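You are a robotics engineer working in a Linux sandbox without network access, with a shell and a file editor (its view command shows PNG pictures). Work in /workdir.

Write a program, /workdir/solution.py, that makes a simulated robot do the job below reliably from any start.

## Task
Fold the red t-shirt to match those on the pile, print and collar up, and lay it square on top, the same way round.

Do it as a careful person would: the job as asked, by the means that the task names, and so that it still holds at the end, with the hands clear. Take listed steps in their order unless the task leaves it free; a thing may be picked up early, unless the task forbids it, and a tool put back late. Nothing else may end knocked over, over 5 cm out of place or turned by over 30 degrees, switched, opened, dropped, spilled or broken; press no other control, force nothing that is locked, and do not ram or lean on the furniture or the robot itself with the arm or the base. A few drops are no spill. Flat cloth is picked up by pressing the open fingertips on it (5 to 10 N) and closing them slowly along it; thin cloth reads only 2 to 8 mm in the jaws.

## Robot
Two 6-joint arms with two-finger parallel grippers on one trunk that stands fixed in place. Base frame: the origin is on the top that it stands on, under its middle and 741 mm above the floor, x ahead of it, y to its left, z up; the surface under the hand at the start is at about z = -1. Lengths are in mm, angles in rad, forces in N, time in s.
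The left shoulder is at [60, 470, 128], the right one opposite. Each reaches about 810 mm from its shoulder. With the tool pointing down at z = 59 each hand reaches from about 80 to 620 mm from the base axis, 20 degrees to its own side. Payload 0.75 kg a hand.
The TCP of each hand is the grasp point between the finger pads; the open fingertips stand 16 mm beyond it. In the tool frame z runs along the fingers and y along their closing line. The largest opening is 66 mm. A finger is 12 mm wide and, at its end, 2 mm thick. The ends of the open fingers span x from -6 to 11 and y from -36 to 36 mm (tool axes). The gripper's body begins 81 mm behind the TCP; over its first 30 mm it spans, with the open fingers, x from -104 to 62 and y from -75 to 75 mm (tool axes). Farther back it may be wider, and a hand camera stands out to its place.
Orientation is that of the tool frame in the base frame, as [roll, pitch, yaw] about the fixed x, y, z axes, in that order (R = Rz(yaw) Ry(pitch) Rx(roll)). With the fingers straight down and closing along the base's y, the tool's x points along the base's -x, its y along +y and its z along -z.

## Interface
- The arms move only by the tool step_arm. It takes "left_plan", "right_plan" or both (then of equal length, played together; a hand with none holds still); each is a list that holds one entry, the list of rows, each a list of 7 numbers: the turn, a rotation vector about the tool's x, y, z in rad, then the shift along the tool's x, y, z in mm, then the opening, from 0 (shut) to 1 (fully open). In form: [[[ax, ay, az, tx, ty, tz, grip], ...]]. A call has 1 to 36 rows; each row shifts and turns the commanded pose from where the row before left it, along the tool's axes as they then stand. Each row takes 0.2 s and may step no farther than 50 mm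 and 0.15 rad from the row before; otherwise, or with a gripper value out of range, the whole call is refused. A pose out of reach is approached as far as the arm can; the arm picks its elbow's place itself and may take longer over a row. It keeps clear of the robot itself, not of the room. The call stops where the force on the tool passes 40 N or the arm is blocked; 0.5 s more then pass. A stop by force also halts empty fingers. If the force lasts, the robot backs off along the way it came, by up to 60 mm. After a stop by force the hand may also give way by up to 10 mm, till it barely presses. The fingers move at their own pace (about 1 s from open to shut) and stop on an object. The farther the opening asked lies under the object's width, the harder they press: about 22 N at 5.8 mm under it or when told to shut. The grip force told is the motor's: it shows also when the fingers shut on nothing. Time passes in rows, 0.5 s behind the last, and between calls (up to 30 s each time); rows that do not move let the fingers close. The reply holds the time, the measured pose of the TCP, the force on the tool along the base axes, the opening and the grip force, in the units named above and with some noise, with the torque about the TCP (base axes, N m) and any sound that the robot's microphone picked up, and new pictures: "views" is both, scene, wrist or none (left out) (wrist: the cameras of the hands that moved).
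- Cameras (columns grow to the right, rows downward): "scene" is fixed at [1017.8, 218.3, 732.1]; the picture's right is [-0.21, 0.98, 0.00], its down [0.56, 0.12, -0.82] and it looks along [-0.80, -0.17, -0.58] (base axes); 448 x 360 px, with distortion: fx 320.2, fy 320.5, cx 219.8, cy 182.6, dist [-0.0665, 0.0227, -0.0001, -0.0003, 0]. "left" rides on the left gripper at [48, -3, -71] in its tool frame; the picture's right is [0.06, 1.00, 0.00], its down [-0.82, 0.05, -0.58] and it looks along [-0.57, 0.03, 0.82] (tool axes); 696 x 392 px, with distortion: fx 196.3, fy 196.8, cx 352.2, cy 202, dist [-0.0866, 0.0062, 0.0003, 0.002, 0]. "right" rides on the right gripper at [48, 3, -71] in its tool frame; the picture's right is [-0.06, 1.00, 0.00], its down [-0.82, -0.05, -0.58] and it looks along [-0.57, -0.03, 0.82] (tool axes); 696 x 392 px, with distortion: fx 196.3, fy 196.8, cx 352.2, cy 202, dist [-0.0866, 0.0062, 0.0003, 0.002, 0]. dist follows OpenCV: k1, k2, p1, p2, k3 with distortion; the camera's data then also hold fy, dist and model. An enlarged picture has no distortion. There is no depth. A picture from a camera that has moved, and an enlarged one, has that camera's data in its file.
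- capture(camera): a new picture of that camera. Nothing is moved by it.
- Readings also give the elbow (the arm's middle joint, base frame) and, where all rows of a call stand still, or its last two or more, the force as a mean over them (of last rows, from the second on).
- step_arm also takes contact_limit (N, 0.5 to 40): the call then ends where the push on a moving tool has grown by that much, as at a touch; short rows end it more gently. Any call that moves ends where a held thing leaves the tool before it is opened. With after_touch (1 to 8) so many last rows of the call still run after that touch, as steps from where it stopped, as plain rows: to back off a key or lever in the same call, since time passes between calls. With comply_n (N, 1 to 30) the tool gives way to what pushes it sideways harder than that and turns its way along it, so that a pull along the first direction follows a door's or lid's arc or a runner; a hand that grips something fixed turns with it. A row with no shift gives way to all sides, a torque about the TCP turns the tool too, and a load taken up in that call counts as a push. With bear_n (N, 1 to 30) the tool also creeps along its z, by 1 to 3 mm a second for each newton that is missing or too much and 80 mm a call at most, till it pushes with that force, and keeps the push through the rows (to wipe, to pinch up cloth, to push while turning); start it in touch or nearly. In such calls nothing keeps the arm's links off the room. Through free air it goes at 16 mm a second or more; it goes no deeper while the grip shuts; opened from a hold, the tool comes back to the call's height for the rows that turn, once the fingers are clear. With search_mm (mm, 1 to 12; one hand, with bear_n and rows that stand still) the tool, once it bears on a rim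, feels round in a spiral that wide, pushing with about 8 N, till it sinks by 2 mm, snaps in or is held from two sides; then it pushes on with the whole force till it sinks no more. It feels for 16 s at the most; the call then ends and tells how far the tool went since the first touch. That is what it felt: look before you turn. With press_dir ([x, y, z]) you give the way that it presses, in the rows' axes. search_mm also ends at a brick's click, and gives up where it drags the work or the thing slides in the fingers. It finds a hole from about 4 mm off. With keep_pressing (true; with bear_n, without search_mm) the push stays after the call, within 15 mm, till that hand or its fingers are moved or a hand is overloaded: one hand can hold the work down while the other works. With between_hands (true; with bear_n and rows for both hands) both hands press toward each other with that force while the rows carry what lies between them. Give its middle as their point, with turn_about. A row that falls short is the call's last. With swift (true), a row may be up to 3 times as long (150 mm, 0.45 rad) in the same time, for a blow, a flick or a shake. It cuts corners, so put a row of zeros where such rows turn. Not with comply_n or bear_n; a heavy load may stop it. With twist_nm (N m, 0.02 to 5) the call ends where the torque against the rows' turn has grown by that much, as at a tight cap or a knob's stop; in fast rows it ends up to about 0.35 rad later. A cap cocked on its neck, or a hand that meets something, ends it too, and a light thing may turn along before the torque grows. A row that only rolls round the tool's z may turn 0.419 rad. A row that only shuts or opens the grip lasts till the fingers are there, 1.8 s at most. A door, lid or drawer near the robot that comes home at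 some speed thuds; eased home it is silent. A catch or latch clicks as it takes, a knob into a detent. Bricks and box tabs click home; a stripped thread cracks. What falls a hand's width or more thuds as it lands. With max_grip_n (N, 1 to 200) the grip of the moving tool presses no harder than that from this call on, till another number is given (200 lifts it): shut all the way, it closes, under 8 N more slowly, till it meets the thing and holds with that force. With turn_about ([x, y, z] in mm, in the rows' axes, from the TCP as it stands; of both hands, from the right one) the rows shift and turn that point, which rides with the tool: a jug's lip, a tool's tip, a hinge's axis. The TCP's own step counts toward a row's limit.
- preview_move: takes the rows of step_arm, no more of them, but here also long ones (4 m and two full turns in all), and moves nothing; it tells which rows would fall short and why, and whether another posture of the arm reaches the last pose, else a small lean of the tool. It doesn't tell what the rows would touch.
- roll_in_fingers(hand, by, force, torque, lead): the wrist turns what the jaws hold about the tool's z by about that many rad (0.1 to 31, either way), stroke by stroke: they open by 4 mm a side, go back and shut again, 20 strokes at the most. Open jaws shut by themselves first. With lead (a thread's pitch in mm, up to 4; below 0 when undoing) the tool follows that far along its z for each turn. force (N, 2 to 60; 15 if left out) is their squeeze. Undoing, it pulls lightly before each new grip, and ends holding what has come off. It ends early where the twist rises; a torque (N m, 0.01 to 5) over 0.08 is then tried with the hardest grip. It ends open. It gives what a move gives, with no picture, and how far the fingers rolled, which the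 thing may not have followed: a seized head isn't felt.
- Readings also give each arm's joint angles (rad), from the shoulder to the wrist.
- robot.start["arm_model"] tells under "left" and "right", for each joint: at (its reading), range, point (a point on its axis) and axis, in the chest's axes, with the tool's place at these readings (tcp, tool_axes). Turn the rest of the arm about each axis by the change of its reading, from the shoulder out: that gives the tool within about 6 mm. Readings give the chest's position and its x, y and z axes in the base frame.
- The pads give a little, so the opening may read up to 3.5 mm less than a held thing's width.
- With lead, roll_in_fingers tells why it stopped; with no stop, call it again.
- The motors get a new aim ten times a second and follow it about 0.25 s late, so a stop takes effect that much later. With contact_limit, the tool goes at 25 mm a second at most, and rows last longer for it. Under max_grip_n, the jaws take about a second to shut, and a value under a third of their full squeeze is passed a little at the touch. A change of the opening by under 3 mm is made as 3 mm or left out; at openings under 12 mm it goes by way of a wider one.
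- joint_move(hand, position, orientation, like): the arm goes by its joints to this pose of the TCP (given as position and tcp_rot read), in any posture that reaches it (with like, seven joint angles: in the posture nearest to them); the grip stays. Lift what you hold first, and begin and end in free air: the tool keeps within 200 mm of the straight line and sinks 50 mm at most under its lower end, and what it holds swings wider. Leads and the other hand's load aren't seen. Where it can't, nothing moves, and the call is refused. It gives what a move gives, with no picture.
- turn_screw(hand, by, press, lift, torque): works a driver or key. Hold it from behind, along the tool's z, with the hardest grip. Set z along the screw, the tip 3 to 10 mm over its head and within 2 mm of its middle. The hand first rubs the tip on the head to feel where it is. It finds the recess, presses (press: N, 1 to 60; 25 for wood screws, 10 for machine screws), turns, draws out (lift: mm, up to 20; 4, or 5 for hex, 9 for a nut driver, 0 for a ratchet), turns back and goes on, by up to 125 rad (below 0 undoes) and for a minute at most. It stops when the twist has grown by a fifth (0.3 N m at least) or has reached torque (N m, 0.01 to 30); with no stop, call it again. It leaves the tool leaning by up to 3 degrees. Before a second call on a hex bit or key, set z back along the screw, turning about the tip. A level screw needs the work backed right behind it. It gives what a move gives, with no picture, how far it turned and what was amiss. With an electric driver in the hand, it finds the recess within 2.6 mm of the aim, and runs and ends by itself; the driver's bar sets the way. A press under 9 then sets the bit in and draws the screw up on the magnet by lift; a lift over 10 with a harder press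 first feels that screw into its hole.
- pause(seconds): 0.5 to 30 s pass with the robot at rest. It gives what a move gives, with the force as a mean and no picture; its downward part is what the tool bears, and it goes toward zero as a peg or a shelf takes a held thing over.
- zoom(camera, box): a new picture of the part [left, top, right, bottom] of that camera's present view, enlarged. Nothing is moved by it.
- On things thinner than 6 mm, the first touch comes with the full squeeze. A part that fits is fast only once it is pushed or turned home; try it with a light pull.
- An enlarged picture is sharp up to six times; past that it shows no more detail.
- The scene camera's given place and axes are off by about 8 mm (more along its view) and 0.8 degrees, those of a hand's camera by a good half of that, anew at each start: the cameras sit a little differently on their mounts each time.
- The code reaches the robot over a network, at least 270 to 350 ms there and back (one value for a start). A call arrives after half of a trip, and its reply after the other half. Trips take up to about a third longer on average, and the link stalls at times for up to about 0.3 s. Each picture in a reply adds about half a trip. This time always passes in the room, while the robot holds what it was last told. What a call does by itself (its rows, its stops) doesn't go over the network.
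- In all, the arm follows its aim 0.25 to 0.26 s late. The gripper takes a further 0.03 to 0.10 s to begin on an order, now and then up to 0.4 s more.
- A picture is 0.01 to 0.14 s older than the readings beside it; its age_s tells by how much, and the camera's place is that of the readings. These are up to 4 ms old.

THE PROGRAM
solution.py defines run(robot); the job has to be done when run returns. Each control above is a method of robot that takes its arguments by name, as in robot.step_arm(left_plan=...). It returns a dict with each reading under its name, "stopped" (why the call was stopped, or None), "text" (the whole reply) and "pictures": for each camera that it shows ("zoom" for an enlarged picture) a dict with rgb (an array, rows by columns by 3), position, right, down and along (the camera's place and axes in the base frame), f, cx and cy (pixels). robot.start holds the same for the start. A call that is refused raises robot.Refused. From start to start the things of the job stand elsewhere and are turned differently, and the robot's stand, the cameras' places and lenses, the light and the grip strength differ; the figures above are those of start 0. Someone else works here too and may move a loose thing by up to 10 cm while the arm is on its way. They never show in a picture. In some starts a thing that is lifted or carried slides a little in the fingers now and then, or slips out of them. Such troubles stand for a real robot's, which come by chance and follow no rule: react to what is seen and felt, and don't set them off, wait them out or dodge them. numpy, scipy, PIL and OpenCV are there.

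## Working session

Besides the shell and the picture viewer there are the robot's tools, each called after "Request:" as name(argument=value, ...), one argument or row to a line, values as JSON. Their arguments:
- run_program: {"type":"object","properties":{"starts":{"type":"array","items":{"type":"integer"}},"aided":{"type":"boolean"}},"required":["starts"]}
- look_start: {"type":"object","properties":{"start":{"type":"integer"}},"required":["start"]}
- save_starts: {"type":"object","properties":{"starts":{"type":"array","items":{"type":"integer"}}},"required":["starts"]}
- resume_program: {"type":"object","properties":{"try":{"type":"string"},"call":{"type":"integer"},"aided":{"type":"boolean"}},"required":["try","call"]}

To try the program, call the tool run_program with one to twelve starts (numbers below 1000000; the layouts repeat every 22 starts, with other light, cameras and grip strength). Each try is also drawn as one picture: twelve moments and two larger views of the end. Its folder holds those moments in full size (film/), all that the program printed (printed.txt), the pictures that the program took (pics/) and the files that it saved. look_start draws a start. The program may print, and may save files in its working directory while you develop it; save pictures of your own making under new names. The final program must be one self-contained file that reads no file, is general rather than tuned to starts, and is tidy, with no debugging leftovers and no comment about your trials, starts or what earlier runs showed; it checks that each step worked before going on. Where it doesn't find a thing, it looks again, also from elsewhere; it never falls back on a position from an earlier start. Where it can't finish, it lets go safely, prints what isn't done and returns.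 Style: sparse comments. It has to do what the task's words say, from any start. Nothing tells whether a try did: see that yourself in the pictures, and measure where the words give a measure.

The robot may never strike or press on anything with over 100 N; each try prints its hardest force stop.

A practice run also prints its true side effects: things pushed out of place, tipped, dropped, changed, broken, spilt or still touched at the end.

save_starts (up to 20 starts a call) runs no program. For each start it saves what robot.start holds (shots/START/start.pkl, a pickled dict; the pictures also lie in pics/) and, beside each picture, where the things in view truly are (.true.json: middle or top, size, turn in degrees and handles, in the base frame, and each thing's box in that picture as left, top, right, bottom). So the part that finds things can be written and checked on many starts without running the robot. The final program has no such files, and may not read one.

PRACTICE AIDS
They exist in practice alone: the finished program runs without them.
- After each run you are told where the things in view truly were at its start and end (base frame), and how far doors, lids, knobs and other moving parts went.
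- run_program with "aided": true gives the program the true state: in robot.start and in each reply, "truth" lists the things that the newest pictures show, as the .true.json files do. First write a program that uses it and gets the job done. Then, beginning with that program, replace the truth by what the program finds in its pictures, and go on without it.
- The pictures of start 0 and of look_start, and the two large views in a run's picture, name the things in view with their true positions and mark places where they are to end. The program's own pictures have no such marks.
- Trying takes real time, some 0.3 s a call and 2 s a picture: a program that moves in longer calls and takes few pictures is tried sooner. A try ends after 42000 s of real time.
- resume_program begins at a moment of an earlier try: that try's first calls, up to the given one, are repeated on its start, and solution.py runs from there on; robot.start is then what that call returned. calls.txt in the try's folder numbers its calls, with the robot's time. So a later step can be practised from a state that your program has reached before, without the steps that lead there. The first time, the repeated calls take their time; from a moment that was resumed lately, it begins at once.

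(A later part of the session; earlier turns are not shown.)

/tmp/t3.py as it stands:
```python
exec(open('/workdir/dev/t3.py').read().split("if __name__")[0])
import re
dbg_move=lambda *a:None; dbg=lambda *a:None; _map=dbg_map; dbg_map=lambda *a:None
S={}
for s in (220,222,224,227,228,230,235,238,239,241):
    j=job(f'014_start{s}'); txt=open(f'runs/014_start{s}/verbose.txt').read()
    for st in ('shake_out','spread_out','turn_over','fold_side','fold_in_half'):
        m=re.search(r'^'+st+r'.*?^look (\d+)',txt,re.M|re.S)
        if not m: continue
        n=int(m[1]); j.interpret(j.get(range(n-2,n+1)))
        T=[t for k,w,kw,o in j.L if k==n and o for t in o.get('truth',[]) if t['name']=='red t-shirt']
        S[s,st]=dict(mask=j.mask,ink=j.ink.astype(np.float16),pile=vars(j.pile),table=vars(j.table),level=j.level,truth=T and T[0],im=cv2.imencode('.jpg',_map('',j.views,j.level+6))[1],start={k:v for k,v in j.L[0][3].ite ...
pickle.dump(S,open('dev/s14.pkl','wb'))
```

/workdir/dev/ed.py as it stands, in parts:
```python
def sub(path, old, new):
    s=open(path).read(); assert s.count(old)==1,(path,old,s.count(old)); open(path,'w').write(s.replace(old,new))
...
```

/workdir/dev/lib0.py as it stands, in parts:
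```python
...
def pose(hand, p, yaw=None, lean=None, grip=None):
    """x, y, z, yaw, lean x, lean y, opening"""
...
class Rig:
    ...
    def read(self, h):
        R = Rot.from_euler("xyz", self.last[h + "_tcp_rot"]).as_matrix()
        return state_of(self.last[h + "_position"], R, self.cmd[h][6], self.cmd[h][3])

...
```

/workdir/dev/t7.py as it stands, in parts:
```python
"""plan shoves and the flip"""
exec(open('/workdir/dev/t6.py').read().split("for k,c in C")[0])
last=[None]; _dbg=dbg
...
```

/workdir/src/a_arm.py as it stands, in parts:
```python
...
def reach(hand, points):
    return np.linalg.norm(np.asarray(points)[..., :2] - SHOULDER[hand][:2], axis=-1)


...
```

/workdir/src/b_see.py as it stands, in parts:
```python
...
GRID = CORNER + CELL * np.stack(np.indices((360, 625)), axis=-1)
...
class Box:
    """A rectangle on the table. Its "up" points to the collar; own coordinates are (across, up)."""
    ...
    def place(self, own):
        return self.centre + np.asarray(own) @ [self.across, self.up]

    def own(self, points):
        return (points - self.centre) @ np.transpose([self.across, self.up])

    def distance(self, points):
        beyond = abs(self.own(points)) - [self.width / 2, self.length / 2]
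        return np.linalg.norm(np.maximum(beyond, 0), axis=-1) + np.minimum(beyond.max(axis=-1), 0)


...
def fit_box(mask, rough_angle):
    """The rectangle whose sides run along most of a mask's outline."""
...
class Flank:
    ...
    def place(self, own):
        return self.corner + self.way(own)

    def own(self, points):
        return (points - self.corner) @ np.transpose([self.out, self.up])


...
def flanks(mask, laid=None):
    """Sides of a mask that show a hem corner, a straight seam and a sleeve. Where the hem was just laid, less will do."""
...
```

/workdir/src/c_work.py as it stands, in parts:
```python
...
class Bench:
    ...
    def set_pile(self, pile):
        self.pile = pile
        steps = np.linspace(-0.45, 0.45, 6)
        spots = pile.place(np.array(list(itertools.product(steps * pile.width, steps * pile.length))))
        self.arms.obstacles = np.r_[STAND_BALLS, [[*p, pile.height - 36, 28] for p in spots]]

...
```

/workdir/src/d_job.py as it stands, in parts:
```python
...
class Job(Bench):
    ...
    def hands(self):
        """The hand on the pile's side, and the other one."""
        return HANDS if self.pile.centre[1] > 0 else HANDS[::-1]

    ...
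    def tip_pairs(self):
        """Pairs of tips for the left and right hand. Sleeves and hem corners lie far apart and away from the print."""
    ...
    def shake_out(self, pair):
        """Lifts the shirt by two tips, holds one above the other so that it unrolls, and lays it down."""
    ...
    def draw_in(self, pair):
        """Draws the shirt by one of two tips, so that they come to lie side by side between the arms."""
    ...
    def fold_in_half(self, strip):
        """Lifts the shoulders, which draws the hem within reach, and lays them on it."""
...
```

```bash
cd /workdir && sed -n 1,240p src/d_job.py
```

```text
# ---------------------------------------------------------------- the steps of the job

BODY_WIDTH, BODY_LENGTH = 345.0, 465.0
SLEEVE, SHOULDER_TIP, SHOULDER_SLOPE, PRINT_UP = 85.0, 394.0, 0.64, 314.0
COLLAR_LINE = np.linspace([-70, BODY_LENGTH], [70 - BODY_WIDTH, BODY_LENGTH], 8)
RIM = np.array([p for p in itertools.product(np.linspace(-0.5, 0.5, 5), repeat=2) if 0.5 in np.abs(p)])
GYRATION = 90.0
VAR = {'taut': 6, 'collar_bite': 36, 'jut': 36, 'flop': 35, 'hold': 'open', 'bite': 30, 'follow': 21, 'tab': 60, 'drag': 15, 'pitch': 0.5, 'back': 25, 'shoulder_way': 0.3}


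def partly(yaws, grips, share):
    """The hands' yaws when they have made only a share of their turns."""
    return {h: yaws[h] - (1 - share) * grip.turn for h, grip in grips.items()}


def cramped(hand, points):
    """By how much points lie too near the trunk, or too far behind it, for a hand."""
    behind = np.where(points[..., 1] * SIDE[hand] > 60, 90, 120) - points[..., 0]
    return np.maximum(np.maximum(160 - np.linalg.norm(points, axis=-1), behind), 0)


class Job(Bench):
    @property
    def hands(self):
        """The hand on the pile's side, and the other one."""
        return HANDS if self.pile.centre[1] > 0 else HANDS[::-1]

    @property
    def strip_width(self):
        return self.pile.width - 3

    @property
    def flap(self):
        """How much of each side is folded in; a soft crease takes up a little more."""
        return (BODY_WIDTH - self.strip_width) / 2 - 4

    @property
    def print_area(self):
        return area((self.ink > 0.4) & self.mask)

    def take(self, grips, *legs, **limits):
        """Pinches the cloth, unless the arms could not carry it along the legs."""
        states = self.plan(grips, *legs, **limits)
        if states:
            self.pinch(states, grips)
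        return bool(states)

    def handle(self, grips, *legs, onward=(0, 0), outward=0, **limits):
        if not self.take(grips, *legs, **limits):
            return False
        for leg in legs:
            self.carry(*leg(self.yaws))
        self.let_go(onward, outward)
        return True

    def tip_pairs(self):
        """Pairs of tips for the left and right hand. Sleeves and hem corners lie far apart and away from the print."""
        ink = sum(cloth_map(self.views, self.level + z)[1] for z in (10, 25, 40)) * morph(self.mask, cv2.MORPH_DILATE, 10)
        near_print = cv2.GaussianBlur(ink, (0, 0), 45 / CELL)
        near_print /= near_print.max() + 1e-3

        def merit(pair):
            left, right = pair
            apart = left[0] - right[0]
            again = all(any(np.linalg.norm(tip[0] - p) < 80 for p in self.released) for tip in pair)
            return (np.linalg.norm(apart) + 20 * unit(apart)[1] - 300 * (left[2] + right[2]) - 400 * again
                    - 200 * sample(near_print, [left[0], right[0]]).sum())

        pairs = [p for p in itertools.permutations(tips(self.mask), 2) if unit(p[0][0] - p[1][0])[1] > -0.3]
        dbg("pairs", [(round(merit(p)), p[0][0].round().tolist(), p[1][0].round().tolist()) for p in sorted(pairs, key=merit, reverse=True)[:3]])  #D
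        return [dict(zip(HANDS, p)) for p in sorted(pairs, key=merit, reverse=True)]

    def find_place(self, angles, handed, resting, border, reaches):
        """The frame that keeps resting points on the table, a border off the pile and (hand, point, least, most) in reach."""
        origins = GRID[::3, ::3].reshape(-1, 2)
        origins = origins[(origins[:, 0] > 60) & (abs(origins[:, 1]) < 480)]
        options = []
        for angle in angles:
            frame = Flank([0, 0], angle, handed)
            cost = 3 * np.maximum(15 - self.table_room(origins[:, None] + frame.place(resting)).min(axis=1), 0)
            if len(border):
                cost += np.maximum(45 - self.pile.distance(origins[:, None] + frame.place(border)).min(axis=1), 0) ** 2 / 100
            for hand, point, least, most in reaches:
                points = origins + frame.place(point)
                distance = reach(hand, points)
                cost += ((distance - distance.clip(least, most)) ** 2 + cramped(hand, points) ** 2) / 40
                cost += 0.03 * abs(distance - distance.clip(least + 60, most - 80))
            options.append(Flank(origins[cost.argmin()], angle, handed))
            options[-1].cost = cost.min() + 15 * abs(angle - np.mean(angles))
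        return min(options, key=lambda frame: frame.cost)

    def lane(self, length, span, border, grips):
        """A place to lay the shirt out, away from the robot, so that the hands get at the next (hand, point) grips."""
        inner, outer = self.hands
        reaches = [(h, [way * span / 2, up], least, most) for h, way in ((inner, 1), (outer, -1))
                   for up, least, most in ((-20, 190, 680), (length - BITE, 230, 725))]
        resting = [[-60, 0], [60, 0], [-BODY_WIDTH / 2, length], [80, length - 15]]
        return self.find_place(-SIDE[inner] * np.radians(np.arange(-5, 56, 5)), SIDE[inner], resting,
                               [*border, [0, 0], [0, length / 2]], reaches + [(h, p, 245, 680) for h, p in grips])

    def across(self, lane, up, z, span, yaws, tilt=0.0):
        """A stop with the hands across a lane. Tilt lowers the one on the pile's side."""
        return self.holding({h: (*lane.place([half * np.cos(tilt), up]), z - half * np.sin(tilt))
                             for h, half in zip(self.hands, (span / 2, -span / 2))}, yaws, spread=0.65 * abs(tilt))

    def shake_out(self, pair):
        """Lifts the shirt by two tips, holds one above the other so that it unrolls, and lays it down."""
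        lane = self.lane(335, 435, np.linspace([175, -40], [240, 310], 5), zip(self.hands, ([150, 0], [-150, 0])))
        aloft = Flank([320, -210 * lane.handed], 0, lane.handed)
        grips = {h: TipGrip(tip, wrap(lane.angle + SIDE[h] * np.pi / 2 - angle_of(tip[1]))) for h, tip in pair.items()}
        span = min(np.linalg.norm(grips["left"].point - grips["right"].point), 420)

        def lift(yaws):
            return [self.across(aloft, 0, 200, span, yaws), self.across(aloft, 0, 320, max(span, 290), yaws, 0.5)]

        def stretch(yaws):
            return [self.across(aloft, 0, 320, 425, yaws, 0.5) | {"step": 5}]

        def lay(yaws, wide=435):
            return [self.across(aloft, 0, 380, wide - 15, yaws, 1.0)] + [self.across(lane, up, z, wide, yaws) for up, z in (
                (100, 450), (-20, 400), (-20, 330), (300, 50), (315, 30), (290, 12))]

        dbg("shake_out", lane.corner, np.degrees(lane.angle).round(), round(lane.cost))  #D
        if not self.take(grips, lift, stretch, lay, dearest=2):
            return False
        self.carry(*lift(self.yaws))
        taut = self.arms.run(stretch(self.yaws), contact_limit=25)
        self.check_held(None)
        reached = np.linalg.norm((self.arms.measured("left") - self.arms.measured("right"))[:3])
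        self.carry(*(lay(self.yaws, reached - 10) if taut else lay(self.yaws)))
        self.let_go()
        return True

    def spread_out(self, flank):
        """Hangs the shirt up by its hem, so that the shoulders fall open, and lays it out, pleated where room is short."""
        inner, outer = self.hands
        span = min(flank.width, BODY_WIDTH + 5) - 2 * BITE
        lanes = {length: self.lane(length, span, [[170, 25], [210, 140], [160, 240], [160, length]],
                                   [(h, [way * 160, up]) for h, up in ((inner, 85), (outer, length - 15)) for way in (1, -1)])
                 for length in (330, 360, 390, BODY_LENGTH)}
        length, lane = min(lanes.items(), key=lambda item: item[1].cost - 0.25 * item[0])
        corners = sorted((edge_near(self.mask, flank.place([out, 0])) for out in (-BITE, BITE - flank.width)),
                         key=lambda p: p @ heading(lane.angle - np.pi / 2))
        grips = {h: EdgeGrip(p + BITE * flank.up, -flank.up, unit(p - q)) for h, p, q in zip(HANDS, corners, corners[::-1])}
        grips["left"].turn = grips["right"].turn = turn = wrap(lane.angle + np.pi / 2 - angle_of(corners[0] - corners[1]))
        hang, pleat = BODY_LENGTH - BITE + 14, (BODY_LENGTH - length) / 2

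        def lift(yaws):
            start = np.mean(corners, axis=0) + 100 * flank.up
            return [self.across(Flank(start + share * (lane.corner - start), lane.angle - (1 - share) * turn, lane.handed),
                                0, z, span, partly(yaws, grips, share)) for share, z in ((0, 250), (0.3, 440), (0.7, 490), (1, 480))]

        def lay(yaws):
            ahead = length - 100
            return [self.across(lane, up, z, span, yaws) | {"step": step} for up, z, step in (
                (-35, hang + 14, 12), (30, hang - 25, 14), (90, hang - 85, 25), (ahead, hang - ahead, 46),
                (ahead - pleat, hang - ahead - pleat, 46), (length - BITE, 15, 46))]

        dbg("spread_out", lane.corner, np.degrees(lane.angle).round(), length, round(lane.cost), round(span))  #D
        if self.handle(grips, lift, lay, onward=15 * lane.up):
            self.laid = lane.angle + np.pi
        return self.laid is not None

    def draw_in(self, pair):
        """Draws the shirt by one of two tips, so that they come to lie side by side between the arms."""
        spots = GRID[::4, ::4].reshape(-1, 2)
        crowded = 5 * np.maximum(50 - self.room(spots), 0)
        half = np.linalg.norm(pair["left"][0] - pair["right"][0]) / 2
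        ahead = 310 + 0.5 * (310 - np.mean([tip[0][0] for tip in pair.values()]))
        goals = {h: spots[np.argmin(np.linalg.norm(spots - [ahead, half * SIDE[h] - 70 * SIDE[self.hands[0]]], axis=1) + crowded)]
                 for h in HANDS}
        middle = GRID[self.mask].mean(axis=0)
        for end in sorted(HANDS, key=lambda h: -np.linalg.norm(goals[h] - middle)):
            tip, goal = pair[end], goals[end]
            hand = min(HANDS, key=lambda h: abs(reach(h, tip[0]) - 380))
            grip = TipGrip(tip, np.clip(wrap(angle_of(goal - middle) - angle_of(tip[1])), -1, 1))
            dbg("draw_in", tip[0], goal)  #D
            if np.linalg.norm(goal - tip[0]) > 70 and self.handle(
                    {hand: grip}, lambda yaws: [self.holding({hand: (*goal, z)}, yaws, step=35) for z in (35, 10)]):
                return True
        return False

    def folding_place(self):
        """Where the far side of the shirt should lie for folding: collar toward the pile, all of it within reach."""
        sleeve_hand, hem_hand = self.hands
        side, cuff = SIDE[sleeve_hand], -BODY_WIDTH - SLEEVE
        resting = [[-self.flap - 15, 0], [-self.flap, BODY_LENGTH - 30], [20 - BODY_WIDTH, 20], [cuff - 25, 340]]
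        reaches = [(hem_hand, [15 - BODY_WIDTH, BITE], 245, 600), (sleeve_hand, [cuff + 25, 340], 0, 630),
                   (sleeve_hand, [cuff - 5, 405], 0, 700), (hem_hand, [-self.flap - 15, BODY_LENGTH - 40], 0, 635)]
        return self.find_place(side * np.radians(np.arange(86, 115, 4)), -side, resting, COLLAR_LINE, reaches)

    def turn_over(self, flank):
        """Hangs the shirt up by a line along one side, and lays it across before the robot with its other face up.

        What lies beyond that line falls to the upper side, so a shirt that lay print up gets its first fold this way.
        """
        sleeve_hand, hem_hand = self.hands
        goal, upper, inset = self.folding_place(), flank, BITE
        if self.print_area > 1500:
            chest, inset = print_frame(self.ink, self.mask, flank.angle), self.flap
            upper = Flank(chest.place([-flank.handed * BODY_WIDTH / 2, -PRINT_UP]), chest.angle, flank.handed)
        out, up = upper.own(GRID[self.mask]).T
        top, usual = up[abs(out + inset) < 3].max(), SHOULDER_TIP + SHOULDER_SLOPE * inset
        grips = {hem_hand: EdgeGrip(edge_near(self.mask, flank.place([-inset, 0])) + BITE * flank.up, -flank.up),
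                 sleeve_hand: EdgeGrip(upper.place([-inset, top - BITE - 3]), upper.way(heading(np.pi / 2 - VAR['shoulder_way'])), bite=BITE + 2)}
        held = {hem_hand: BITE, sleeve_hand: np.clip(top, usual - 25, usual + 5) - BITE - 3 + VAR['taut']}
        start, mean = np.mean([g.point for g in grips.values()], axis=0) - 100 * flank.out, np.mean(list(held.values()))
        angle = angle_of(grips[sleeve_hand].point - grips[hem_hand].point)
        grips["left"].turn = grips["right"].turn = turn = wrap(goal.angle - angle)
        run_up = next((d for d in range(100, 0, -5) if cramped(sleeve_hand, goal.place([-BODY_WIDTH - d, held[sleeve_hand]])) < 8), 0)
        drop = BODY_WIDTH + SLEEVE - inset

        def lift(yaws):
            stops = []
            for share, z in ((0, 180), (0.25, drop - 60), (0.5, drop + 25), (0.75, drop + 40), (1, drop + 40)):
                frame = Flank(start + share * (goal.place([-300, mean]) - start), angle + share * turn, goal.handed)
                stops.append(self.holding({h: (*frame.place([0, u - mean]), z) for h, u in held.items()}, partly(yaws, grips, share)))
            return stops

        def lay(yaws):
            nearest = {hem_hand: -BODY_WIDTH - 0.6 * run_up, sleeve_hand: -BODY_WIDTH - run_up}
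            return [self.holding({h: (*goal.place([max(out, nearest[h]), u]), z) for h, u in held.items()}, yaws, step=step)
                    for out, z, step in ((-500, drop + 40, 30), (-500, drop + 18, 8), (-BODY_WIDTH - 5, BODY_WIDTH - inset, 22),
                                         (-inset - 75, 85, 40), (-inset, 16, 30))]

        for run_up in range(run_up, -1, -25):
            dbg("turn_over", inset, goal.corner, np.degrees(goal.angle).round(), round(goal.cost), run_up, round(top))  #D
            if self.handle(grips, lift, lay, outward=15):
                return True
        return False

    def arc(self, flank, held, creases, yaws):
        """Stops that swing held points of a flank over a crease that runs along it."""
        stops = []
        for angle in np.radians([50, 90, 130, 160, 180]):
            points = {h: (*flank.place([creases[h] + (p[0] - creases[h]) * np.cos(angle), p[1]]),
                          18 + 0.7 * (p[0] - creases[h]) * np.sin(angle)) for h, p in held.items()}
            stops.append(self.holding(points, yaws, 0.16 * angle * flank.out, step=30))
        return stops
```

```bash
cd /workdir && sed -n 241,460p src/d_job.py; cat src/z_dbg.py; cat dev/e5.py
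```

```text
    def fold_side(self, flank):
        """Folds the second side in by its hem corner and cuff, so that the shirt is as wide as the pile."""
        sleeve_hand, hem_hand = self.hands
        out, up = flank.own(GRID[self.mask]).T
        cuff = flank.place([out.max() - 38, up[abs(out - out.max() + 25) < 5].mean()])
        grips = {hem_hand: EdgeGrip(edge_near(self.mask, flank.place([0, BITE])) - BITE * flank.out, flank.out, -flank.up),
                 sleeve_hand: EdgeGrip(cuff, flank.out, bite=34)}
        held = {h: flank.own(grip.point) for h, grip in grips.items()}
        rungs = np.arange(30, flank.length - 50, 10)
        slope, far = theilslopes([out[abs(up - r) < 5].min() for r in rungs], rungs, method="joint")[:2]
        creases = {h: far + slope * p[1] + self.strip_width for h, p in held.items()}
        held[sleeve_hand][1] += 6
        dbg("fold_side", held, creases)  #D
        return self.handle(grips, lambda yaws: self.arc(flank, held, creases, yaws), onward=-25 * flank.out)

    def sides_at(self, box, up):
        """Where the shirt's two sides lie across a box."""
        own = box.own(GRID[self.mask])
        return np.percentile(own[abs(own[:, 1] - up) < 8, 0], [0.5, 99.5])

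    def fold_in_half(self, strip):
        """Lifts the shoulders, which draws the hem within reach, and lays them on it."""
        own = strip.own(GRID[self.mask])
        collar, hem = np.percentile(own[:, 1], 99.8), -strip.length / 2
        near_first = sorted(self.sides_at(strip, collar - 65) + [17, -17], key=lambda a: a * strip.across[0])
        corners = {h: np.array([a, own[abs(own[:, 0] - a) < 4, 1].max()]) for h, a in zip(self.hands, near_first)}
        grips = {h: EdgeGrip(strip.place(p - [0, VAR['collar_bite']]), strip.up, bite=VAR['collar_bite'], leeway=0.3) for h, p in corners.items()}
        jut = VAR['jut']
        fold_edge = np.linspace([-strip.width / 2, (hem + collar - jut) / 2], [strip.width / 2, (hem + collar - jut) / 2], 7)
        draw = next(d for d in itertools.count(0, 5) if self.pile.distance(strip.place(fold_edge + [0, d])).min() < 32
                    or max(reach(h, strip.place([p[0], hem + d])) for h, p in corners.items()) < 605
                    or max(reach(h, strip.place(p + [0, d - 170])) for h, p in corners.items()) > 750 and d > 150)

        def at(neck, z, yaws, lean=0.0):
            """A stop for the neck's place along the strip, were it to lie level."""
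            return self.holding({h: (*strip.place([p[0], neck + collar - p[1] + VAR['collar_bite']]), z) for h, p in corners.items()},
                                yaws, lean * strip.up, step=32)

        def lift(yaws):
            return [self.holding({h: (*strip.place(p + [0, draw - VAR['collar_bite'] - 130]), 225) for h, p in corners.items()}, yaws, step=32)]

        def lay(yaws, end=hem + draw):
            return [at(end - jut + back, z, yaws, lean) for back, z, lean in ((185, 190, 0), (75, 125, 0.1), (20, 60, 0.2), (0, 32, 0.3))]

        dbg("fold_in_half", strip.centre.round(), round(strip.width), round(strip.length), collar, corners, draw, jut)  #D
        if not self.take(grips, lift, lay):
            return False
        self.carry(*lift(self.yaws), views="both")
        seen = strip.own(GRID[cloth_map(self.pictures(), self.level + 8)[0]])
        seen = seen[(abs(seen[:, 0]) < strip.width / 2) & (abs(seen[:, 1] - hem - draw) < 90), 1]
        end = np.percentile(seen, 4) if len(seen) > 500 else hem + draw
        dbg("hem end", hem + draw, end)  #D
        dbg_map("drawn", self.pictures(), self.level + 8, [cloth_map(self.pictures(), self.level + 8)[0]], [strip.place([[-120, end], [120, end]])])  #D
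        self.carry(*lay(self.yaws, end))
        self.let_go(-VAR['flop'] * strip.up)
        return True

    def stack(self, packet):
        """Lifts the folded shirt by both sides of its open end, and lays it on the pile fold first."""
        pile, bite = self.pile, VAR['bite']
        up = np.percentile(packet.own(GRID[self.mask])[:, 1], 99.5) - VAR['tab']
        sides = dict(zip(HANDS, sorted(self.sides_at(packet, up), key=lambda a: -a * pile.across[1])))
        grips = {h: LayerGrip(packet.place([a - np.sign(a) * bite, up]), np.sign(a) * packet.across, bite) for h, a in sides.items()}
        grips["left"].turn = grips["right"].turn = turn = wrap(pile.angle - packet.angle)
        half = np.ptp(list(sides.values())) / 2 - (bite - 12) / 2 - VAR['follow'] + 4
        top, end = pile.height - self.level + 5, pile.length / 2 + 8 - VAR['tab']
        hang = end + pile.length / 2 + 8
        first = end - hang - VAR['drag']

        def over(frame, up, z, yaws, pitch=0.0, step=30):
            return self.holding({h: (*frame.place([np.sign(a) * half, up]), z) for h, a in sides.items()},
                                yaws, pitch * frame.up, LayerGrip.tilt, step=step)

        def lift(yaws):
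            start = packet.place([0, up - 0.5 * hang])
            return [over(Box(start + share * (pile.place([0, first]) - start), packet.angle + share * turn), 0,
                         top + hang + 30, partly(yaws, grips, share)) for share in np.linspace(0, 1, 5)]

        def touch(yaws):
            return [over(pile, up, top + z, yaws, pitch) for up, z, pitch in (
                (first, hang + 5, 0), (end - 75, 100, VAR['pitch']), (end - 22, 58, VAR['pitch']))]

        def lay(yaws):
            return [over(pile, end - 20 - VAR['back'], top + 22, yaws, VAR['pitch'], 15), over(pile, end, top + 14, yaws, 0, 15)]

        dbg("stack", packet.centre, packet.angle, packet.width, packet.length, turn, sides)  #D
        return self.handle(grips, lift, touch, lay, outward=22)

    def awkwardness(self, pile):
        """By how much a pile misses the zone in which both hands can lay a shirt on it."""
        misses = []
        for h in HANDS:
            across = SIDE[h] * np.sign(pile.across[1]) * (pile.width / 2 - 30)
            spots = pile.place([[across, -pile.length / 2 - 25], [across, pile.length / 2 - 50]])
            misses += [reach(h, spots) - reach(h, spots).clip([230, 190], [735, 680]), cramped(h, spots)]
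        return np.linalg.norm(misses)

    def intrusion(self, pile):
        """How far a pile reaches into the middle of the table, which is needed for folding."""
        return max(160 - (pile.place(RIM * [pile.width, pile.length])[:, 1] * SIDE[self.hands[0]]).min(), 0)

    def slides(self):
        """Arcs along which a push on one side moves the pile, as (effort, its poses, that side, the push's slant)."""
        pile = self.pile
        for face, slant, distance, turn in itertools.product(range(4), np.linspace(-0.3, 0.3, 5), range(15, 340, 15),
                                                             np.linspace(-0.9, 0.9, 19)):
            way = pile.angle + (face - 1) * np.pi / 2 + slant
            if GYRATION ** 2 * abs(turn) / distance + 110 * abs(slant) < (78, 62)[face % 2]:
                yield 0.1 * distance + 15 * abs(turn) + 20 * abs(slant), [
                    Box(pile.centre + distance * k * np.sinc(turn * k / 2 / np.pi) * heading(way + turn * k / 2),
                        pile.angle + turn * k, pile.width, pile.length) for k in np.linspace(0, 1, 5)]

    def pushing(self, poses):
        """Stops at which the open fingertips of one hand push a box through its poses, or None."""
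        first, way = poses[0], poses[2].own(poses[3].centre) - poses[2].own(poses[1].centre)
        inward = heading(np.round(angle_of(way) / np.pi * 2) * np.pi / 2)
        beside = GYRATION ** 2 * (poses[3].angle - poses[1].angle) * np.array([way[1], -way[0]]) / (way @ way)
        place = beside - way * (abs(inward) @ [first.width, first.length] / 2 + 5 + beside @ inward) / (way @ inward)
        steps = [(first, 45, 90), (first, 35, 10), *((p, 0, 10) for p in poses), (poses[-1], 20, 14), (poses[-1], 30, 90)]
        for lean, hand in itertools.product((0.5 if self.stacked else 0.35, 0.3, 0.2, 0.6, 0.1), self.hands):
            ahead = bearing(hand, poses[2].place(place))
            yaw = ahead + wrap(angle_of(poses[2].place(inward) - poses[2].centre) + np.pi - ahead)
            states = [np.array([*p.place(place - back * inward), self.floor + z, yaw + p.angle - poses[2].angle,
                                *lean * (p.place(inward) - p.centre), 1]) for p, back, z in steps]
            if all(inverse(hand, s, 1) is not None for s in states[1:-1]):
                states = [reaching(hand, s[:3], s[3], 1, s[4:6]) for s in states]
                if all(arm_balls(hand, s, STAND_BALLS) is not None for s in states):
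                    return [{hand: s} for s in states]
        return None

    def shove(self, cost, both_ways=True):
        """Slides the pile to where cost is least, and from where it can be slid back. Returns False if no push helps."""
        keep_off = depth_in(self.mask)

        def crowding(poses):
            points = np.concatenate([p.place(RIM * [p.width, p.length]) for p in poses])
            return max(25 - self.table_room(points).min(), 0) + max(35 + sample(keep_off, points).max(), 0)

        present = cost(self.pile)
        options = [(cost(poses[-1]) + effort + 3 * crowding(poses[2:]), poses)
                   for effort, poses in self.slides() if cost(poses[-1]) < present - 10]
        for _, poses in sorted(options, key=lambda o: o[0])[:300]:
            stops = self.pushing(poses)
            if stops and sample(keep_off, [s[:2] for stop in stops for s in stop.values()]).max() < -45 and (
                    not both_ways or self.pushing(poses[::-1])):
                dbg("shove", stops[2], round(present), round(cost(poses[-1])), poses[-1].centre.round(), np.degrees(poses[-1].angle).round())  #D
                self.arms.travel({h: self.aside(h) for h in HANDS} | stops[0], views="both")
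                self.check_unmoved(self.pictures())
                self.arms.move(*(stop | {"step": 22} for stop in stops[1:]))
                self.pile.centre, lost = poses[-1].centre, self.pile
                self.look(poses[-1].centre)
                if self.pile is lost:
                    raise Setback("the pile is not where it was pushed")
                return True
        return False

    def shove_until(self, cost, enough, **options):
        for _ in range(4):
            if cost(self.pile) < enough or not self.shove(cost, **options):
                break

    def clear_folding_place(self):
        if self.intrusion(self.pile) > 45:
            self.shove(lambda pile: self.intrusion(pile) + 0.6 * self.awkwardness(pile))

    def misplacement(self, pile):
        return np.hypot(np.linalg.norm(pile.centre - self.home.centre), 90 * wrap(pile.angle - self.home.angle))

    def inspect(self):
        """Checks how the shirt lies on the pile, and from then on takes the two as one."""
        self.look(self.pile.centre)
        pile = self.pile
        top = folded_top(self.views, self.cloth & (pile.distance(GRID) < 80), self.level, angle=pile.angle)
        dbg_map("end", self.views, pile.height + 20, [], [pile])  #D
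        if top is None:
            raise Setback("the shirt does not lie on the pile")
        dbg("TOP", pile.own(top.centre).round(), round(top.width), round(top.length), np.degrees(wrap(top.angle - pile.angle)).round(), top.height - self.level, (pile.own(top.print) - pile.own(pile.print)).round(), pile.distance(outline(top.mask)).max().round())  #D
        if abs(wrap(top.angle - pile.angle)) > 0.3:
            raise Setback("the shirt lies askew")
        self.home = Box(self.home.place(pile.own(top.centre)), self.home.angle + wrap(top.angle - pile.angle))
        self.set_pile(top)
        self.stacked = True

    def next_step(self):
        """Does what the shirt's present shape calls for, and returns its name."""
        self.clear_folding_place()
        side, ink = SIDE[self.hands[0]], self.print_area
        box = fit_box(self.mask, side * np.pi / 2)
        dbg("box", box.centre.round(), np.degrees(box.angle).round(), round(box.width), round(box.length), round(area(self.mask) / box.width / box.length, 2), "ink", ink)  #D
        if abs(box.width - self.pile.width) < 50 and abs(area(self.mask) / (box.width * box.length) - 1) < 0.1:
            if ink > 2500 and abs(box.length - self.pile.length) < 45:
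                self.shove_until(self.awkwardness, 30)
                if self.stack(fit_box(self.mask, box.angle + np.pi)):
                    self.stacked = "unchecked"
                    return "stack"
            if ink < 600 and abs(box.length - BODY_LENGTH) < 45 and box.width < 245 and self.fold_in_half(box):
                return "half"
        found, self.laid = flanks(self.mask, self.laid), None
        dbg("flanks", [(f.corner.round().tolist(), round(np.degrees(f.angle)), f.handed, round(f.doubt), round(f.width), round(f.length), int(f.open)) for f in found])  #D
        for flank in found:
            if ink < 600 and flank.length > BODY_LENGTH - 30 and flank.width < BODY_WIDTH - 40 and flank.open and self.fold_side(flank):
                return "side"
        for flank in found:
            if flank.open and flank.handed == side and self.turn_over(flank):
                return "turn"
        for flank in found:
            if self.spread_out(flank):
                return "spread"
        pair = self.tip_pairs()[0]
        if self.shake_out(pair):
            return "shake"
        if self.draw_in(pair):
            return "draw"
        raise Setback("the shirt is out of reach")


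# ======================= development only
import os, pickle, time, traceback, inspect
_log, _t0, _n, _vf = [], time.time(), [0], [None]
np.set_printoptions(suppress=True, linewidth=200)


def dbg(*a):
    if _vf[0] is None:
        print(*a)
    else:
        print(*a, file=_vf[0], flush=True)


def dbg_move(arms, hands, n):
    o = arms.reply
    known = ("t:", "left_", "right_", "chest", "left joints allow", "right joints allow")
    who = [f.function for f in inspect.stack(0)[2:6] if f.function not in ("move", "travel", "run")][:2]
    dbg(f"[{_n[0]}] {'<'.join(who)} t={o['t']} real={time.time() - _t0:.0f} rows={n}", 
        *[l[:110] for l in o["text"].split("\n") if not l.startswith(known)],
        *[f"| {h[0]} {arms.state[h][:3].round().astype(int)} e{(arms.measured(h) - arms.state[h])[:3].round().astype(int)} F{np.round(o[h + '_force']).astype(int)} w{o[h + '_gripper_width']}" for h in hands])


def dbg_why(arms, stops, start):
    for i, stop in enumerate(stops):
        for row in arms.path([stop], start=start):
            if not arms.fits(row):
                bad = [h + (" ik" if inverse(h, row[h]) is None else " hit") for h in HANDS if arm_balls(h, row[h], arms.obstacles) is None]
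                return f"stop {i} {bad or 'each other'} " + str({h: row[h].round(1).tolist()[:6] for h in HANDS})
        start = row
    return "hover"


def truth(name="red t-shirt"):
    for n, what, kw, o in _log[::-1]:
        for x in o.get("truth", []):
            if x["name"] == name:
                return x


def mosaic(views, height):
    acc, ws = np.zeros(GRID.shape[:2] + (3,)), np.zeros(GRID.shape[:2])
    for v in views:
        rgb, clear, one, steep = v.from_above(height, v.data["rgb"], v.clear, np.ones_like(v.grey))
        w = ((clear > .99) + 1e-4 * (one > .99)) * np.clip(steep, 0, 1) ** 14
        acc += rgb * w[..., None]; ws += w
    return (acc / (ws[..., None] + 1e-30)).astype(np.uint8)[..., ::-1].copy()


def dbg_map(name, views, height, masks=(), lines=(), points=()):
    im = cv2.resize(mosaic(views, height), None, fx=2, fy=2, interpolation=cv2.INTER_CUBIC)
    px = lambda p: np.round(((np.asarray(p)[..., :2] - CORNER) / CELL * 2 + .5)[..., ::-1]).astype(np.int32)
    for m, col in zip(masks, [(0, 255, 0), (255, 128, 0), (255, 255, 255)]):
        cs = cv2.findContours(m.astype(np.uint8), cv2.RETR_LIST, cv2.CHAIN_APPROX_NONE)[0]
        cv2.polylines(im, [c * 2 for c in cs], True, col, 1)
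    for l in lines:
        if isinstance(l, Box):
            l = l.place(np.array([[0, 1], [1, 1], [1, -1], [-1, -1], [-1, 1], [0, 1], [0, .7]]) * [l.width / 2, l.length / 2])
        cv2.polylines(im, [px(l)], True, (255, 255, 0), 1)
    for p in points:
        cv2.circle(im, tuple(map(int, px(p))), 4, (0, 255, 255), 1)
    for x in range(-100, 750, 100):
        for y in range(-700, 750, 100):
            cv2.drawMarker(im, tuple(map(int, px([x, y]))), (0, 0, 0) if x and y else (255, 0, 0), cv2.MARKER_CROSS, 5, 1)
    if _vf[0] is not None:
        cv2.imwrite(f"m{_n[0]:03d}_{name}.jpg", im)
    return im


class _Spy:
    def __init__(self, robot):
        self.robot, self.start = robot, robot.start
        self.keep("start", {}, robot.start)

    def keep(self, what, kw, o):
        o = dict(o)
        o["pictures"] = {c: {**{k: v for k, v in p.items() if k != "rgb"}, "jpg": cv2.imencode(".png", p["rgb"][..., ::-1])[1]} for c, p in o.get("pictures", {}).items()}
        _log.append((_n[0], what, kw, o))
        with open("log.pkl", "ab") as f:
            pickle.dump(_log[-1], f)

    def __getattr__(self, what):
        if what == "Refused":
            return self.robot.Refused
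        def call(**kw):
            _n[0] += 1
            o = getattr(self.robot, what)(**kw)
            self.keep(what, kw, o)
            return o
        return call


def dbg_keep(name, value):
    if _vf[0] is not None:
        with open("log.pkl", "ab") as f:
            pickle.dump((_n[0], name, value, {}), f)


_run = globals().get("run")


def run(robot):
    _vf[0] = open("verbose.txt", "w")
    try:
        (globals().get("experiment") or _run)(_Spy(robot))
    except Exception:
        dbg(traceback.format_exc())
        print("CRASH", traceback.format_exc().splitlines()[-1][:200])
    print(f"real {time.time() - _t0:.0f} s")
def experiment(robot):
    VAR.update(VARS.get(int(os.getcwd().split('start')[-1]), {}))
    j = Job(robot)
    j.survey()
    dbg_keep("floor", (j.floor, vars(j.pile)))
    done = []
    for k in range(10):
        try:
            if not k: j.clear_folding_place()
            what = j.next_step()
        except Setback as e:
            what = "!" + str(e)[:40]; dbg("SETBACK", e)
            if j.yaws: j.let_go()
        done.append(what)
        if what == "stack":
            try:
                j.inspect()
                j.shove_until(j.misplacement, 25, both_ways=False)
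            except Setback as e:
                done.append("!" + str(e))
            break
        j.look()
        if len(done) - len(set(done)) > 1 or time.time() - _t0 > 4200: break
    print(*done, j.arms.reply["t"])
VARS = {220: {}, 221: {}, 222: {'hold': 'end'}, 224: {'cuff': 70}, 227: {'hold': 'end', 'cuff': 70, 'drag': 75}, 228: {'cuff': 32, 'bite': 34},
        230: {'hold': 'end', 'cuff': 32}, 235: {'drag': 75}, 238: {'hold': 'end', 'bite': 34}, 239: {'cuff': 70, 'bite': 34}, 240: {'cuff': 32, 'drag': 20}, 241: {'hold': 'end', 'drag': 20}}
```

```bash
cd /workdir && cat dev/t6.py dev/all6.sh dev/t3.py dev/ed.py dev/build.py; python3 dev/t6.py 117 -v; python3 dev/t6.py 14 -v
```

```text
"""plan all steps on ideal shapes"""
exec(open('/workdir/dev/env.py').read()); exec(open('/workdir/dev/fake.py').read())
C=pickle.load(open('/workdir/dev/cache.pkl','rb'))
dbg_move=lambda *a:None; dbg_map=lambda *a:None
Job.check_unmoved=lambda *a:None
def box(d):
    b=Box([0,0],0); vars(b).update(d); return b
def poly(P):
    m=np.zeros(GRID.shape[:2],np.uint8); cv2.fillPoly(m,[np.round((np.array(P)-CORNER)/CELL)[:,::-1].astype(np.int32)],1); return m>0
last=[None]; _dbg=dbg
LANES=[]
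def dbg(*a):
    if a[0] in('shake_out','spread_out','turn_over','fold_in_half'): LANES.append(a if a[0]!='turn_over' else (a[0],)+a[2:])
    if a[0]=='shove': last[0]=a[4],np.radians(a[5])
    if a[0]=='no plan' and len(a)>2 or '-v' in sys.argv: _dbg(*a)
def moved(j,at=None):
    p=Box(*last[0],j.pile.width,j.pile.length); p.height=j.pile.height; p.mask=j.pile.mask; j.set_pile(p); R.append('push')
Job.look=moved
class NoView:
    ink=cloth=clear=None
    def from_above(self,h,*l): return [np.zeros(GRID.shape[:2],np.float32)]*(len(l)+1)
Job.pictures=lambda j:[NoView()]
for k,c in C.items():
    if [a for a in sys.argv[1:] if a!='-v'] and k not in sys.argv[1:]: continue
    t=time.time()
    j=Job(Fake(c['start'])); j.level=j.floor=c['level']; j.table=box(c['table']); j.set_pile(box(c['pile'])); j.mask=c['mask']; j.ink=0*j.mask; j.home=Box(j.pile.centre,j.pile.angle)
    R=[]; ok=lambda n,v: R.append(n if v else n.upper()+'-FAILS')
    side=SIDE[j.hands[0]]; LANES.clear()
    j.clear_folding_place(); ok('shake',j.shake_out(c['pair']))
    l=LANES[0]; l=Flank(l[1],np.radians(l[2]),side)
    j.mask=poly(l.place([(-172,0),(172,0),(172,215),(245,300),(225,320),(-225,320),(-245,300),(-172,215)]))
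    ok('spread',any(j.spread_out(f) for f in flanks(j.mask)))
    l=LANES[-1]; n=l[3]; l=Flank(l[1],np.radians(l[2]),side)
    H=np.array([(62,0),(225,85),(200,165),(160,160),(172,n)]); m=poly(l.place(np.r_[H,H[::-1]*[-1,1]]))
    for name,ink in (('turnUP',1),('turnDOWN',0)):
        j.mask=m; j.ink=ink*1.0*(poly(l.place([[-80,110],[80,110],[80,140],[-80,140]]))|poly(l.place([[-80,160],[80,160],[80,190],[-80,190]]))); F=[f for f in flanks(m,l.angle+np.pi) if f.handed==side and f.open]
        j.clear_folding_place(); ok(name,F and j.turn_over(F[0]))
    g=j.folding_place(); j.mask=poly(g.place([[-30,0],[-30,412],[-110,465],[-235,465],[-435,338],[-383,258],[-345,290],[-345,0]])); j.ink=1.0*poly(g.place([[-252,280],[-92,280],[-92,350],[-252,350]]))
    ok('again',j.turn_over([f for f in flanks(j.mask) if f.handed==side][0]))
    g=j.folding_place()
    j.mask=poly(g.place([[-75,0],[-75,442],[-110,465],[-235,465],[-435,338],[-383,258],[-345,290],[-345,0]]))
    ok('side',j.fold_side(max(flanks(j.mask),key=lambda f:f.length)))
    j.mask=poly(g.place([[-70,0],[-70,440],[-110,465],[-235,465],[-275,440],[-275,0]]))
    ok('half',j.fold_in_half(fit_box(j.mask,side*np.pi/2)))
    e=LANES[-1][-2]-30
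    j.mask=poly(g.place([[-70,e],[-70,e+232],[-275,e+232],[-275,e]]))
    j.shove_until(j.awkwardness,30)
    P,PA,AW=j.pile.centre,j.pile.angle,j.awkwardness(j.pile)
    ok('stack',j.stack(fit_box(j.mask,-side*np.pi/2)))
    j.mask=j.mask&False; j.stacked=True
    j.shove_until(j.misplacement,32,both_ways=False)
    print('#####',k,j.home.centre.round(),*[(l[1].round().astype(int).tolist(),*map(int,l[2:5 if l[0][1] in 'pu' else 4])) for l in LANES[:3]],e+30,round(reach(j.hands[0],g.place([-258,e+50]))),*R,P.round(),round(np.degrees(PA)),round(AW),round(j.misplacement(j.pile)),j.arms.reply['t'],round(time.time()-t),flush=True)
cd /workdir; python3 dev/t6.py 110 111 113 114 116 117 119 121 2>&1 | cut -c1-250 > /tmp/o1 & python3 dev/t6.py 122 123 128 129 14 16 5 61 2>&1 | cut -c1-250 > /tmp/o2; wait; cat /tmp/o1 /tmp/o2
exec(open('/workdir/dev/env.py').read()); exec(open('/workdir/dev/fake.py').read())
def job(run_,ns=range(1,12)):
    L=load(run_); j=Job(Fake(L[0][3])); j.errors,j.level=[l[2] for l in L if l[1]=='calibration'][0][:2]; j.floor=j.level
    get=lambda ns:[View(c,o).correct(j.errors) for n,what,kw,o in L if n in ns and o for c in rgb(o)['pictures']]
    V=get(range(1,12)); j.table=find_table(V,j.level); j.interpret(V); j.get=get; j.L=L
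    return j
if __name__=='__main__':
  dbg_move=lambda *a:None
  ims=[]
  for d in sorted(glob.glob('runs/008_*'))+sorted(glob.glob('runs/007_*')):
    j=job(d[5:]); print('==',d,[(t['centre'],t['yaw']+90) for t in j.L[11][3]['truth'] if 'fold' in t['name'] and t['centre'][2]>15]); t=time.time()
    j.feel_table(); p=j.tip_pairs()[0]
    print(j.shake_out(p) or ('draw',j.draw_in(p)), round(time.time()-t,1))
    if d[-2:] in('16','61') and '007' in d:
        j.interpret(j.get((23,24,25)))
        for f in flanks(j.mask): print(f.corner,f.angle,f.handed,f.misfit,f.width,f.length,j.turn_over(f))
    g=j.folding_place()
    ims.append(dbg_map('',j.views,j.level+6,[j.mask],[j.pile,j.table,g.place([[-70,0],[-70,465],[-345,430],[-435,330],[-345,290],[-345,0],[0,0]])],[t[0] for t in p.values()]))
  mont(ims,'pics/a.png',4,500)
def sub(path, old, new):
    s=open(path).read(); assert s.count(old)==1,(path,old,s.count(old)); open(path,'w').write(s.replace(old,new))
def block(path, first, upto, new):
    s=open(path).read(); a=s.index(first); b=s.index(upto,a+1) if upto else len(s); open(path,'w').write(s[:a]+new+s[b:])
A,B,C,D=['/workdir/src/'+n for n in('a_arm.py','b_see.py','c_work.py','d_job.py')]
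import sys,re,glob
"""python3 dev/build.py [final | experiment file]"""
arg=sys.argv[1] if len(sys.argv)>1 else None
parts=[open(f).read().rstrip('\n')+'\n' for f in sorted(glob.glob('/workdir/src/[a-y]_*.py'))]
src='\n\n'.join(parts)
if arg=='final':
    src=''.join(l for l in src.splitlines(True) if not l.rstrip().endswith('#D'))
else:
    if arg: src+='\n\n'+open(arg).read()
    src+=open('/workdir/src/z_dbg.py').read()
compile(src,'solution.py','exec')
open('/workdir/solution.py','w').write(src)
print(len(src.splitlines()),'lines')
shove {'left': array([346.4765899 , 109.38503477,   2.63570592,  -1.29802024,  -0.09429207,   0.33705935,   1.        ])} 103 31 [343. 265.] -182.0
shake_out [202.5 -52.5] -25.0 2
plan 1.04 0 [] {'left': [367.94, -125.47, -7.36, -1.48, 0.05, -0.5, 0.72], 'right': [363.41, -315.64, -7.36, 2.14, -0.16, 0.25, 0.72]}
spread_out [165. -15.] -25.0 390 7 284
plan 0.12 0 [] {'left': [270.97, 73.89, -7.36, 1.13, 0.05, -0.03, 0.62], 'right': [150.65, -183.58, -7.36, 1.13, 0.05, -0.03, 0.62]}
turn_over 68.86865979969457 [ 615.  -427.5] 94.0 15 95 440
plan 0.5 0 [] {'right': [467.74, -266.39, -7.36, 1.13, -0.05, 0.03, 0.62], 'left': [149.44, -129.68, -7.36, 1.43, 0.03, -0.21, 0.65]}
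turn_over 29.0 [ 615.  -427.5] 94.0 15 100 350
plan 0.7 0 [] {'right': [450.23, -303.88, -7.36, 1.13, -0.05, 0.03, 0.62], 'left': [149.61, -169.33, -7.36, 1.43, 0.02, -0.31, 0.65]}
turn_over 68.86865979969457 [ 615.  -427.5] 94.0 15 95 439
plan 0.1 0 [] {'right': [336.88, -439.19, -7.36, 0.07, -0.0, 0.06, 0.62], 'left': [303.99, -19.43, -7.36, 0.37, 0.02, -0.06, 0.65]}
fold_side {'right': array([-30.45956616,  29.30791557]), 'left': array([-36.85094795, 235.22821566])} {'right': np.float64(-70.36575372471088), 'left': np.float64(-81.50242772216194)}
no plan (0, [('right', [509.0, -407.0], 270), ('left', [488.0, -208.0], 0)])
fold_in_half [ 427. -208.] 208 467 232.39522115879288 {'left': array([-85.77665647, 219.71227897]), 'right': array([ 85.71451576, 220.49762025])} 300 36
plan 2.01 0 [] {'left': [326.66, -7.09, -7.36, -3.07, 0.2, -0.05, 0.73], 'right': [491.26, 5.21, -7.36, 0.33, 0.4, 0.07, 0.75]}
hem end 66.52428212811162 66.52428212811162
shove {'left': array([364.69483924, 370.43843147,   2.63570592,   1.53588974,  -0.01221482,  -0.34978679,   1.        ])} 50 0 [339. 220.] -188.0
stack [416.24665217 -54.3883745 ] -1.5009831567151233 207.96832709251808 234.38120814080395 -1.7802358370342164 {'left': np.float64(102.96959164514548), 'right': np.float64(-102.52506840897227)}
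plan 1.52 0 [] {'left': [326.41, -116.82, -7.36, 1.64, 0.22, -0.29, 0.64], 'right': [513.45, -103.74, -7.36, 1.64, -0.23, 0.39, 0.64]}
shove {'left': array([215.7788683 , 182.76418404,   2.63570592,  -3.28121899,   0.49513403,  -0.06958655,   1.        ])} 40 24 [369. 219.] -177.0
##### 117 [355. 222.] ([202, -52], -25, 2) ([165, -15], -25, 390, 7) ([615, -428], 94, 15, 95) 300 657 push shake spread turnUP turnDOWN again SIDE-FAILS half push stack push [339. 220.] -188 0 24 174.7 12
shove {'left': array([162.01984136, 110.49866637,   2.41018045,  -2.11124112,   0.1800811 ,   0.30011797,   1.        ])} 108 26 [291. 278.] 166.0
shake_out [142.5 -60. ] -10.0 7
plan 0.28 0 [] {'left': [193.8, -86.57, -7.59, -1.35, 0.07, -0.29, 0.72], 'right': [325.82, -221.7, -7.59, 2.95, -0.29, 0.06, 0.72]}
spread_out [157.5 -22.5] -25.0 330 8 286
plan 0.12 0 [] {'left': [176.06, 81.0, -7.59, 1.39, 0.06, -0.01, 0.62], 'right': [126.11, -201.48, -7.59, 1.39, 0.06, -0.01, 0.62]}
turn_over 67.7793623264619 [ 510. -345.] 86.0 125 75 439
plan 0.5 0 [] {'right': [406.43, -251.33, -7.59, 1.12, -0.05, 0.03, 0.62], 'left': [141.81, -137.32, -7.59, 1.42, 0.03, -0.21, 0.65]}
turn_over 29.0 [ 510. -345.] 86.0 125 45 293
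plan 0.9 0 [] {'right': [390.07, -286.31, -7.59, 1.12, -0.05, 0.03, 0.62], 'left': [141.5, -172.97, -7.59, 1.42, 0.0, -0.4, 0.65]}
turn_over 67.7793623264619 [ 510. -345.] 86.0 125 75 437
plan 0.11 0 [] {'right': [233.09, -316.47, -7.59, -0.07, 0.0, 0.06, 0.62], 'left': [258.89, 101.75, -7.59, 0.21, 0.01, -0.06, 0.65]}
fold_side {'right': array([-30.33595465,  29.37146817]), 'left': array([ 49.85780915, 333.30707397])} {'right': np.float64(-71.04139991086726), 'left': np.float64(-70.19381312550479)}
plan 0.51 0 [] {'right': [175.52, -293.09, -7.59, -1.64, 0.06, -0.0, 0.62], 'left': [114.58, 16.1, -7.59, 1.24, 0.02, -0.11, 0.72]}
fold_in_half [ 354. -101.] 207 467 232.3947084422765 {'left': array([-83.90971224, 218.17382867]), 'right': array([ 85.09626943, 219.70800634])} 225 36
no plan (0, [('left', [283.0, 87.0], 79), ('right', [452.0, 76.0], 0)])
stack [360.0036376  -23.13839476] -1.6406094968746698 207.9335650449431 234.25925050104883 -1.7453292519943293 {'left': np.float64(101.7126378684474), 'right': np.float64(-102.64875158476096)}
plan 0.12 0 [] {'left': [263.62, -72.47, -7.59, 1.5, 0.2, -0.01, 0.64], 'right': [449.52, -85.47, -7.59, 1.5, -0.2, 0.01, 0.64]}
shove {'left': array([372.64833402, 368.14583448,   2.41018045,   1.32645023,  -0.12096095,  -0.48514786,   1.        ])} 107 1 [224. 198.] 149.0
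##### 14 [225. 198.] ([142, -60], -10, 7) ([158, -22], -25, 330, 8) ([510, -345], 86, 125, 75) 225 591 push shake spread turnUP turnDOWN again side HALF-FAILS stack push [291. 278.] 166 30 1 161.6 11
```

```bash
cd /workdir && cat > /tmp/p.py <<'EOF'
exec(open('/workdir/dev/ed.py').read())
sub(D,'def fold_in_half(self, strip):','def fold_in_half(self, strip, hands):')
sub(D,'for h, a in zip(self.hands, near_first)}','for h, a in zip(hands, near_first)}')
sub(D,'''        draw = next(d for d in itertools.count(0, 5) if self.pile.distance(strip.place(fold_edge + [0, d])).min() < 32
                    or max(reach(h, strip.place([p[0], hem + d])) for h, p in corners.items()) < 605
''','''        draw = next(d for d in range(0, 305, 5) if self.pile.distance(strip.place(fold_edge + [0, d])).min() < 32
                    or max(reach(h, strip.place([p[0], hem + d])) for h, p in corners.items()) < 605 or d == 300
''')
sub(D,'''box.width < 245 and self.fold_in_half(box):''','''box.width < 245 and any(
                    self.fold_in_half(box, hands) for hands in (self.hands, self.hands[::-1])):''')
sub(D,'self.pile.centre, lost = poses[-1].centre, self.pile','''self.set_pile(lost := self.pile.carried_to(poses[-1]))''')
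sub(B,'''    def distance(self, points):
        beyond''','''    def carried_to(self, pose):
        box = Box(pose.centre, pose.angle, self.width, self.length)
        box.height, box.mask, box.print = self.height, box.distance(GRID) < 0, box.place(self.own(self.print))
        return box

    def distance(self, points):
        beyond''')
sub(D,'''        pair = self.tip_pairs()[0]
        if self.shake_out(pair):
            return "shake"
        if self.draw_in(pair):
            return "draw"
''','''        for pair in self.tip_pairs()[:4]:
            if self.shake_out(pair):
                return "shake"
            if self.draw_in(pair):
                return "draw"
''')
sub(D,'top, usual = up[abs(out + inset) < 3].max(),','top, usual = up[abs(out + inset) < 3].max(initial=0),')
sub('/workdir/dev/t6.py',"max(flanks(j.mask),key=lambda f:f.length)","[f for f in flanks(j.mask) if f.open][0]")
sub('/workdir/dev/t6.py',"j.fold_in_half(fit_box(j.mask,side*np.pi/2))","any(j.fold_in_half(fit_box(j.mask,side*np.pi/2),hs) for hs in (j.hands,j.hands[::-1]))")
sub('/workdir/dev/t6.py',"p.mask=j.pile.mask;","p.mask=j.pile.mask; p.print=p.centre;")
EOF
python3 /tmp/p.py; python3 dev/build.py dev/e5.py; sh dev/all6.sh
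```

```text
1531 lines
##### 110 [289. 250.] ([202, -60], -25, 3) ([180, -22], -25, 390, 13) ([645, -390], 102, 6, 90) 300 657 shake spread turnUP turnDOWN again side half stack [289. 250.] 169 0 0 157.5 9
Traceback (most recent call last):
  File "/workdir/dev/t6.py", line 29, in <module>
    j.clear_folding_place(); ok('shake',j.shake_out(c['pair']))
    ~~~~~~~~~~~~~~~~~~~~~^^
  File "/workdir/src/d_job.py", line 404, in clear_folding_place
    self.shove(lambda pile: self.intrusion(pile) + 0.6 * self.awkwardness(pile))
    ~~~~~~~~~~^^^^^^^^^^^^^^^^^^^^^^^^^^^^^^^^^^^^^^^^^^^^^^^^^^^^^^^^^^^^^^^^^^
  File "/workdir/src/d_job.py", line 390, in shove
    self.set_pile(lost := self.pile.carried_to(poses[-1]))
                          ~~~~~~~~~~~~~~~~~~~~^^^^^^^^^^^
  File "/workdir/src/b_see.py", line 211, in carried_to
    box.height, box.mask, box.print = self.height, box.distance(GRID) < 0, box.place(self.own(self.print))
                                                                                              ^^^^^^^^^^
AttributeError: 'Box' object has no attribute 'print'
Traceback (most recent call last):
  File "/workdir/dev/t6.py", line 47, in <module>
    j.shove_until(j.awkwardness,30)
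    ~~~~~~~~~~~~~^^^^^^^^^^^^^^^^^^
  File "/workdir/src/d_job.py", line 399, in shove_until
    if cost(self.pile) < enough or not self.shove(cost, **options):
                                       ~~~~~~~~~~^^^^^^^^^^^^^^^^^
  File "/workdir/src/d_job.py", line 390, in shove
    self.set_pile(lost := self.pile.carried_to(poses[-1]))
                          ~~~~~~~~~~~~~~~~~~~~^^^^^^^^^^^
  File "/workdir/src/b_see.py", line 211, in carried_to
    box.height, box.mask, box.print = self.height, box.distance(GRID) < 0, box.place(self.own(self.print))
                                                                                              ^^^^^^^^^^
AttributeError: 'Box' object has no attribute 'print'
```

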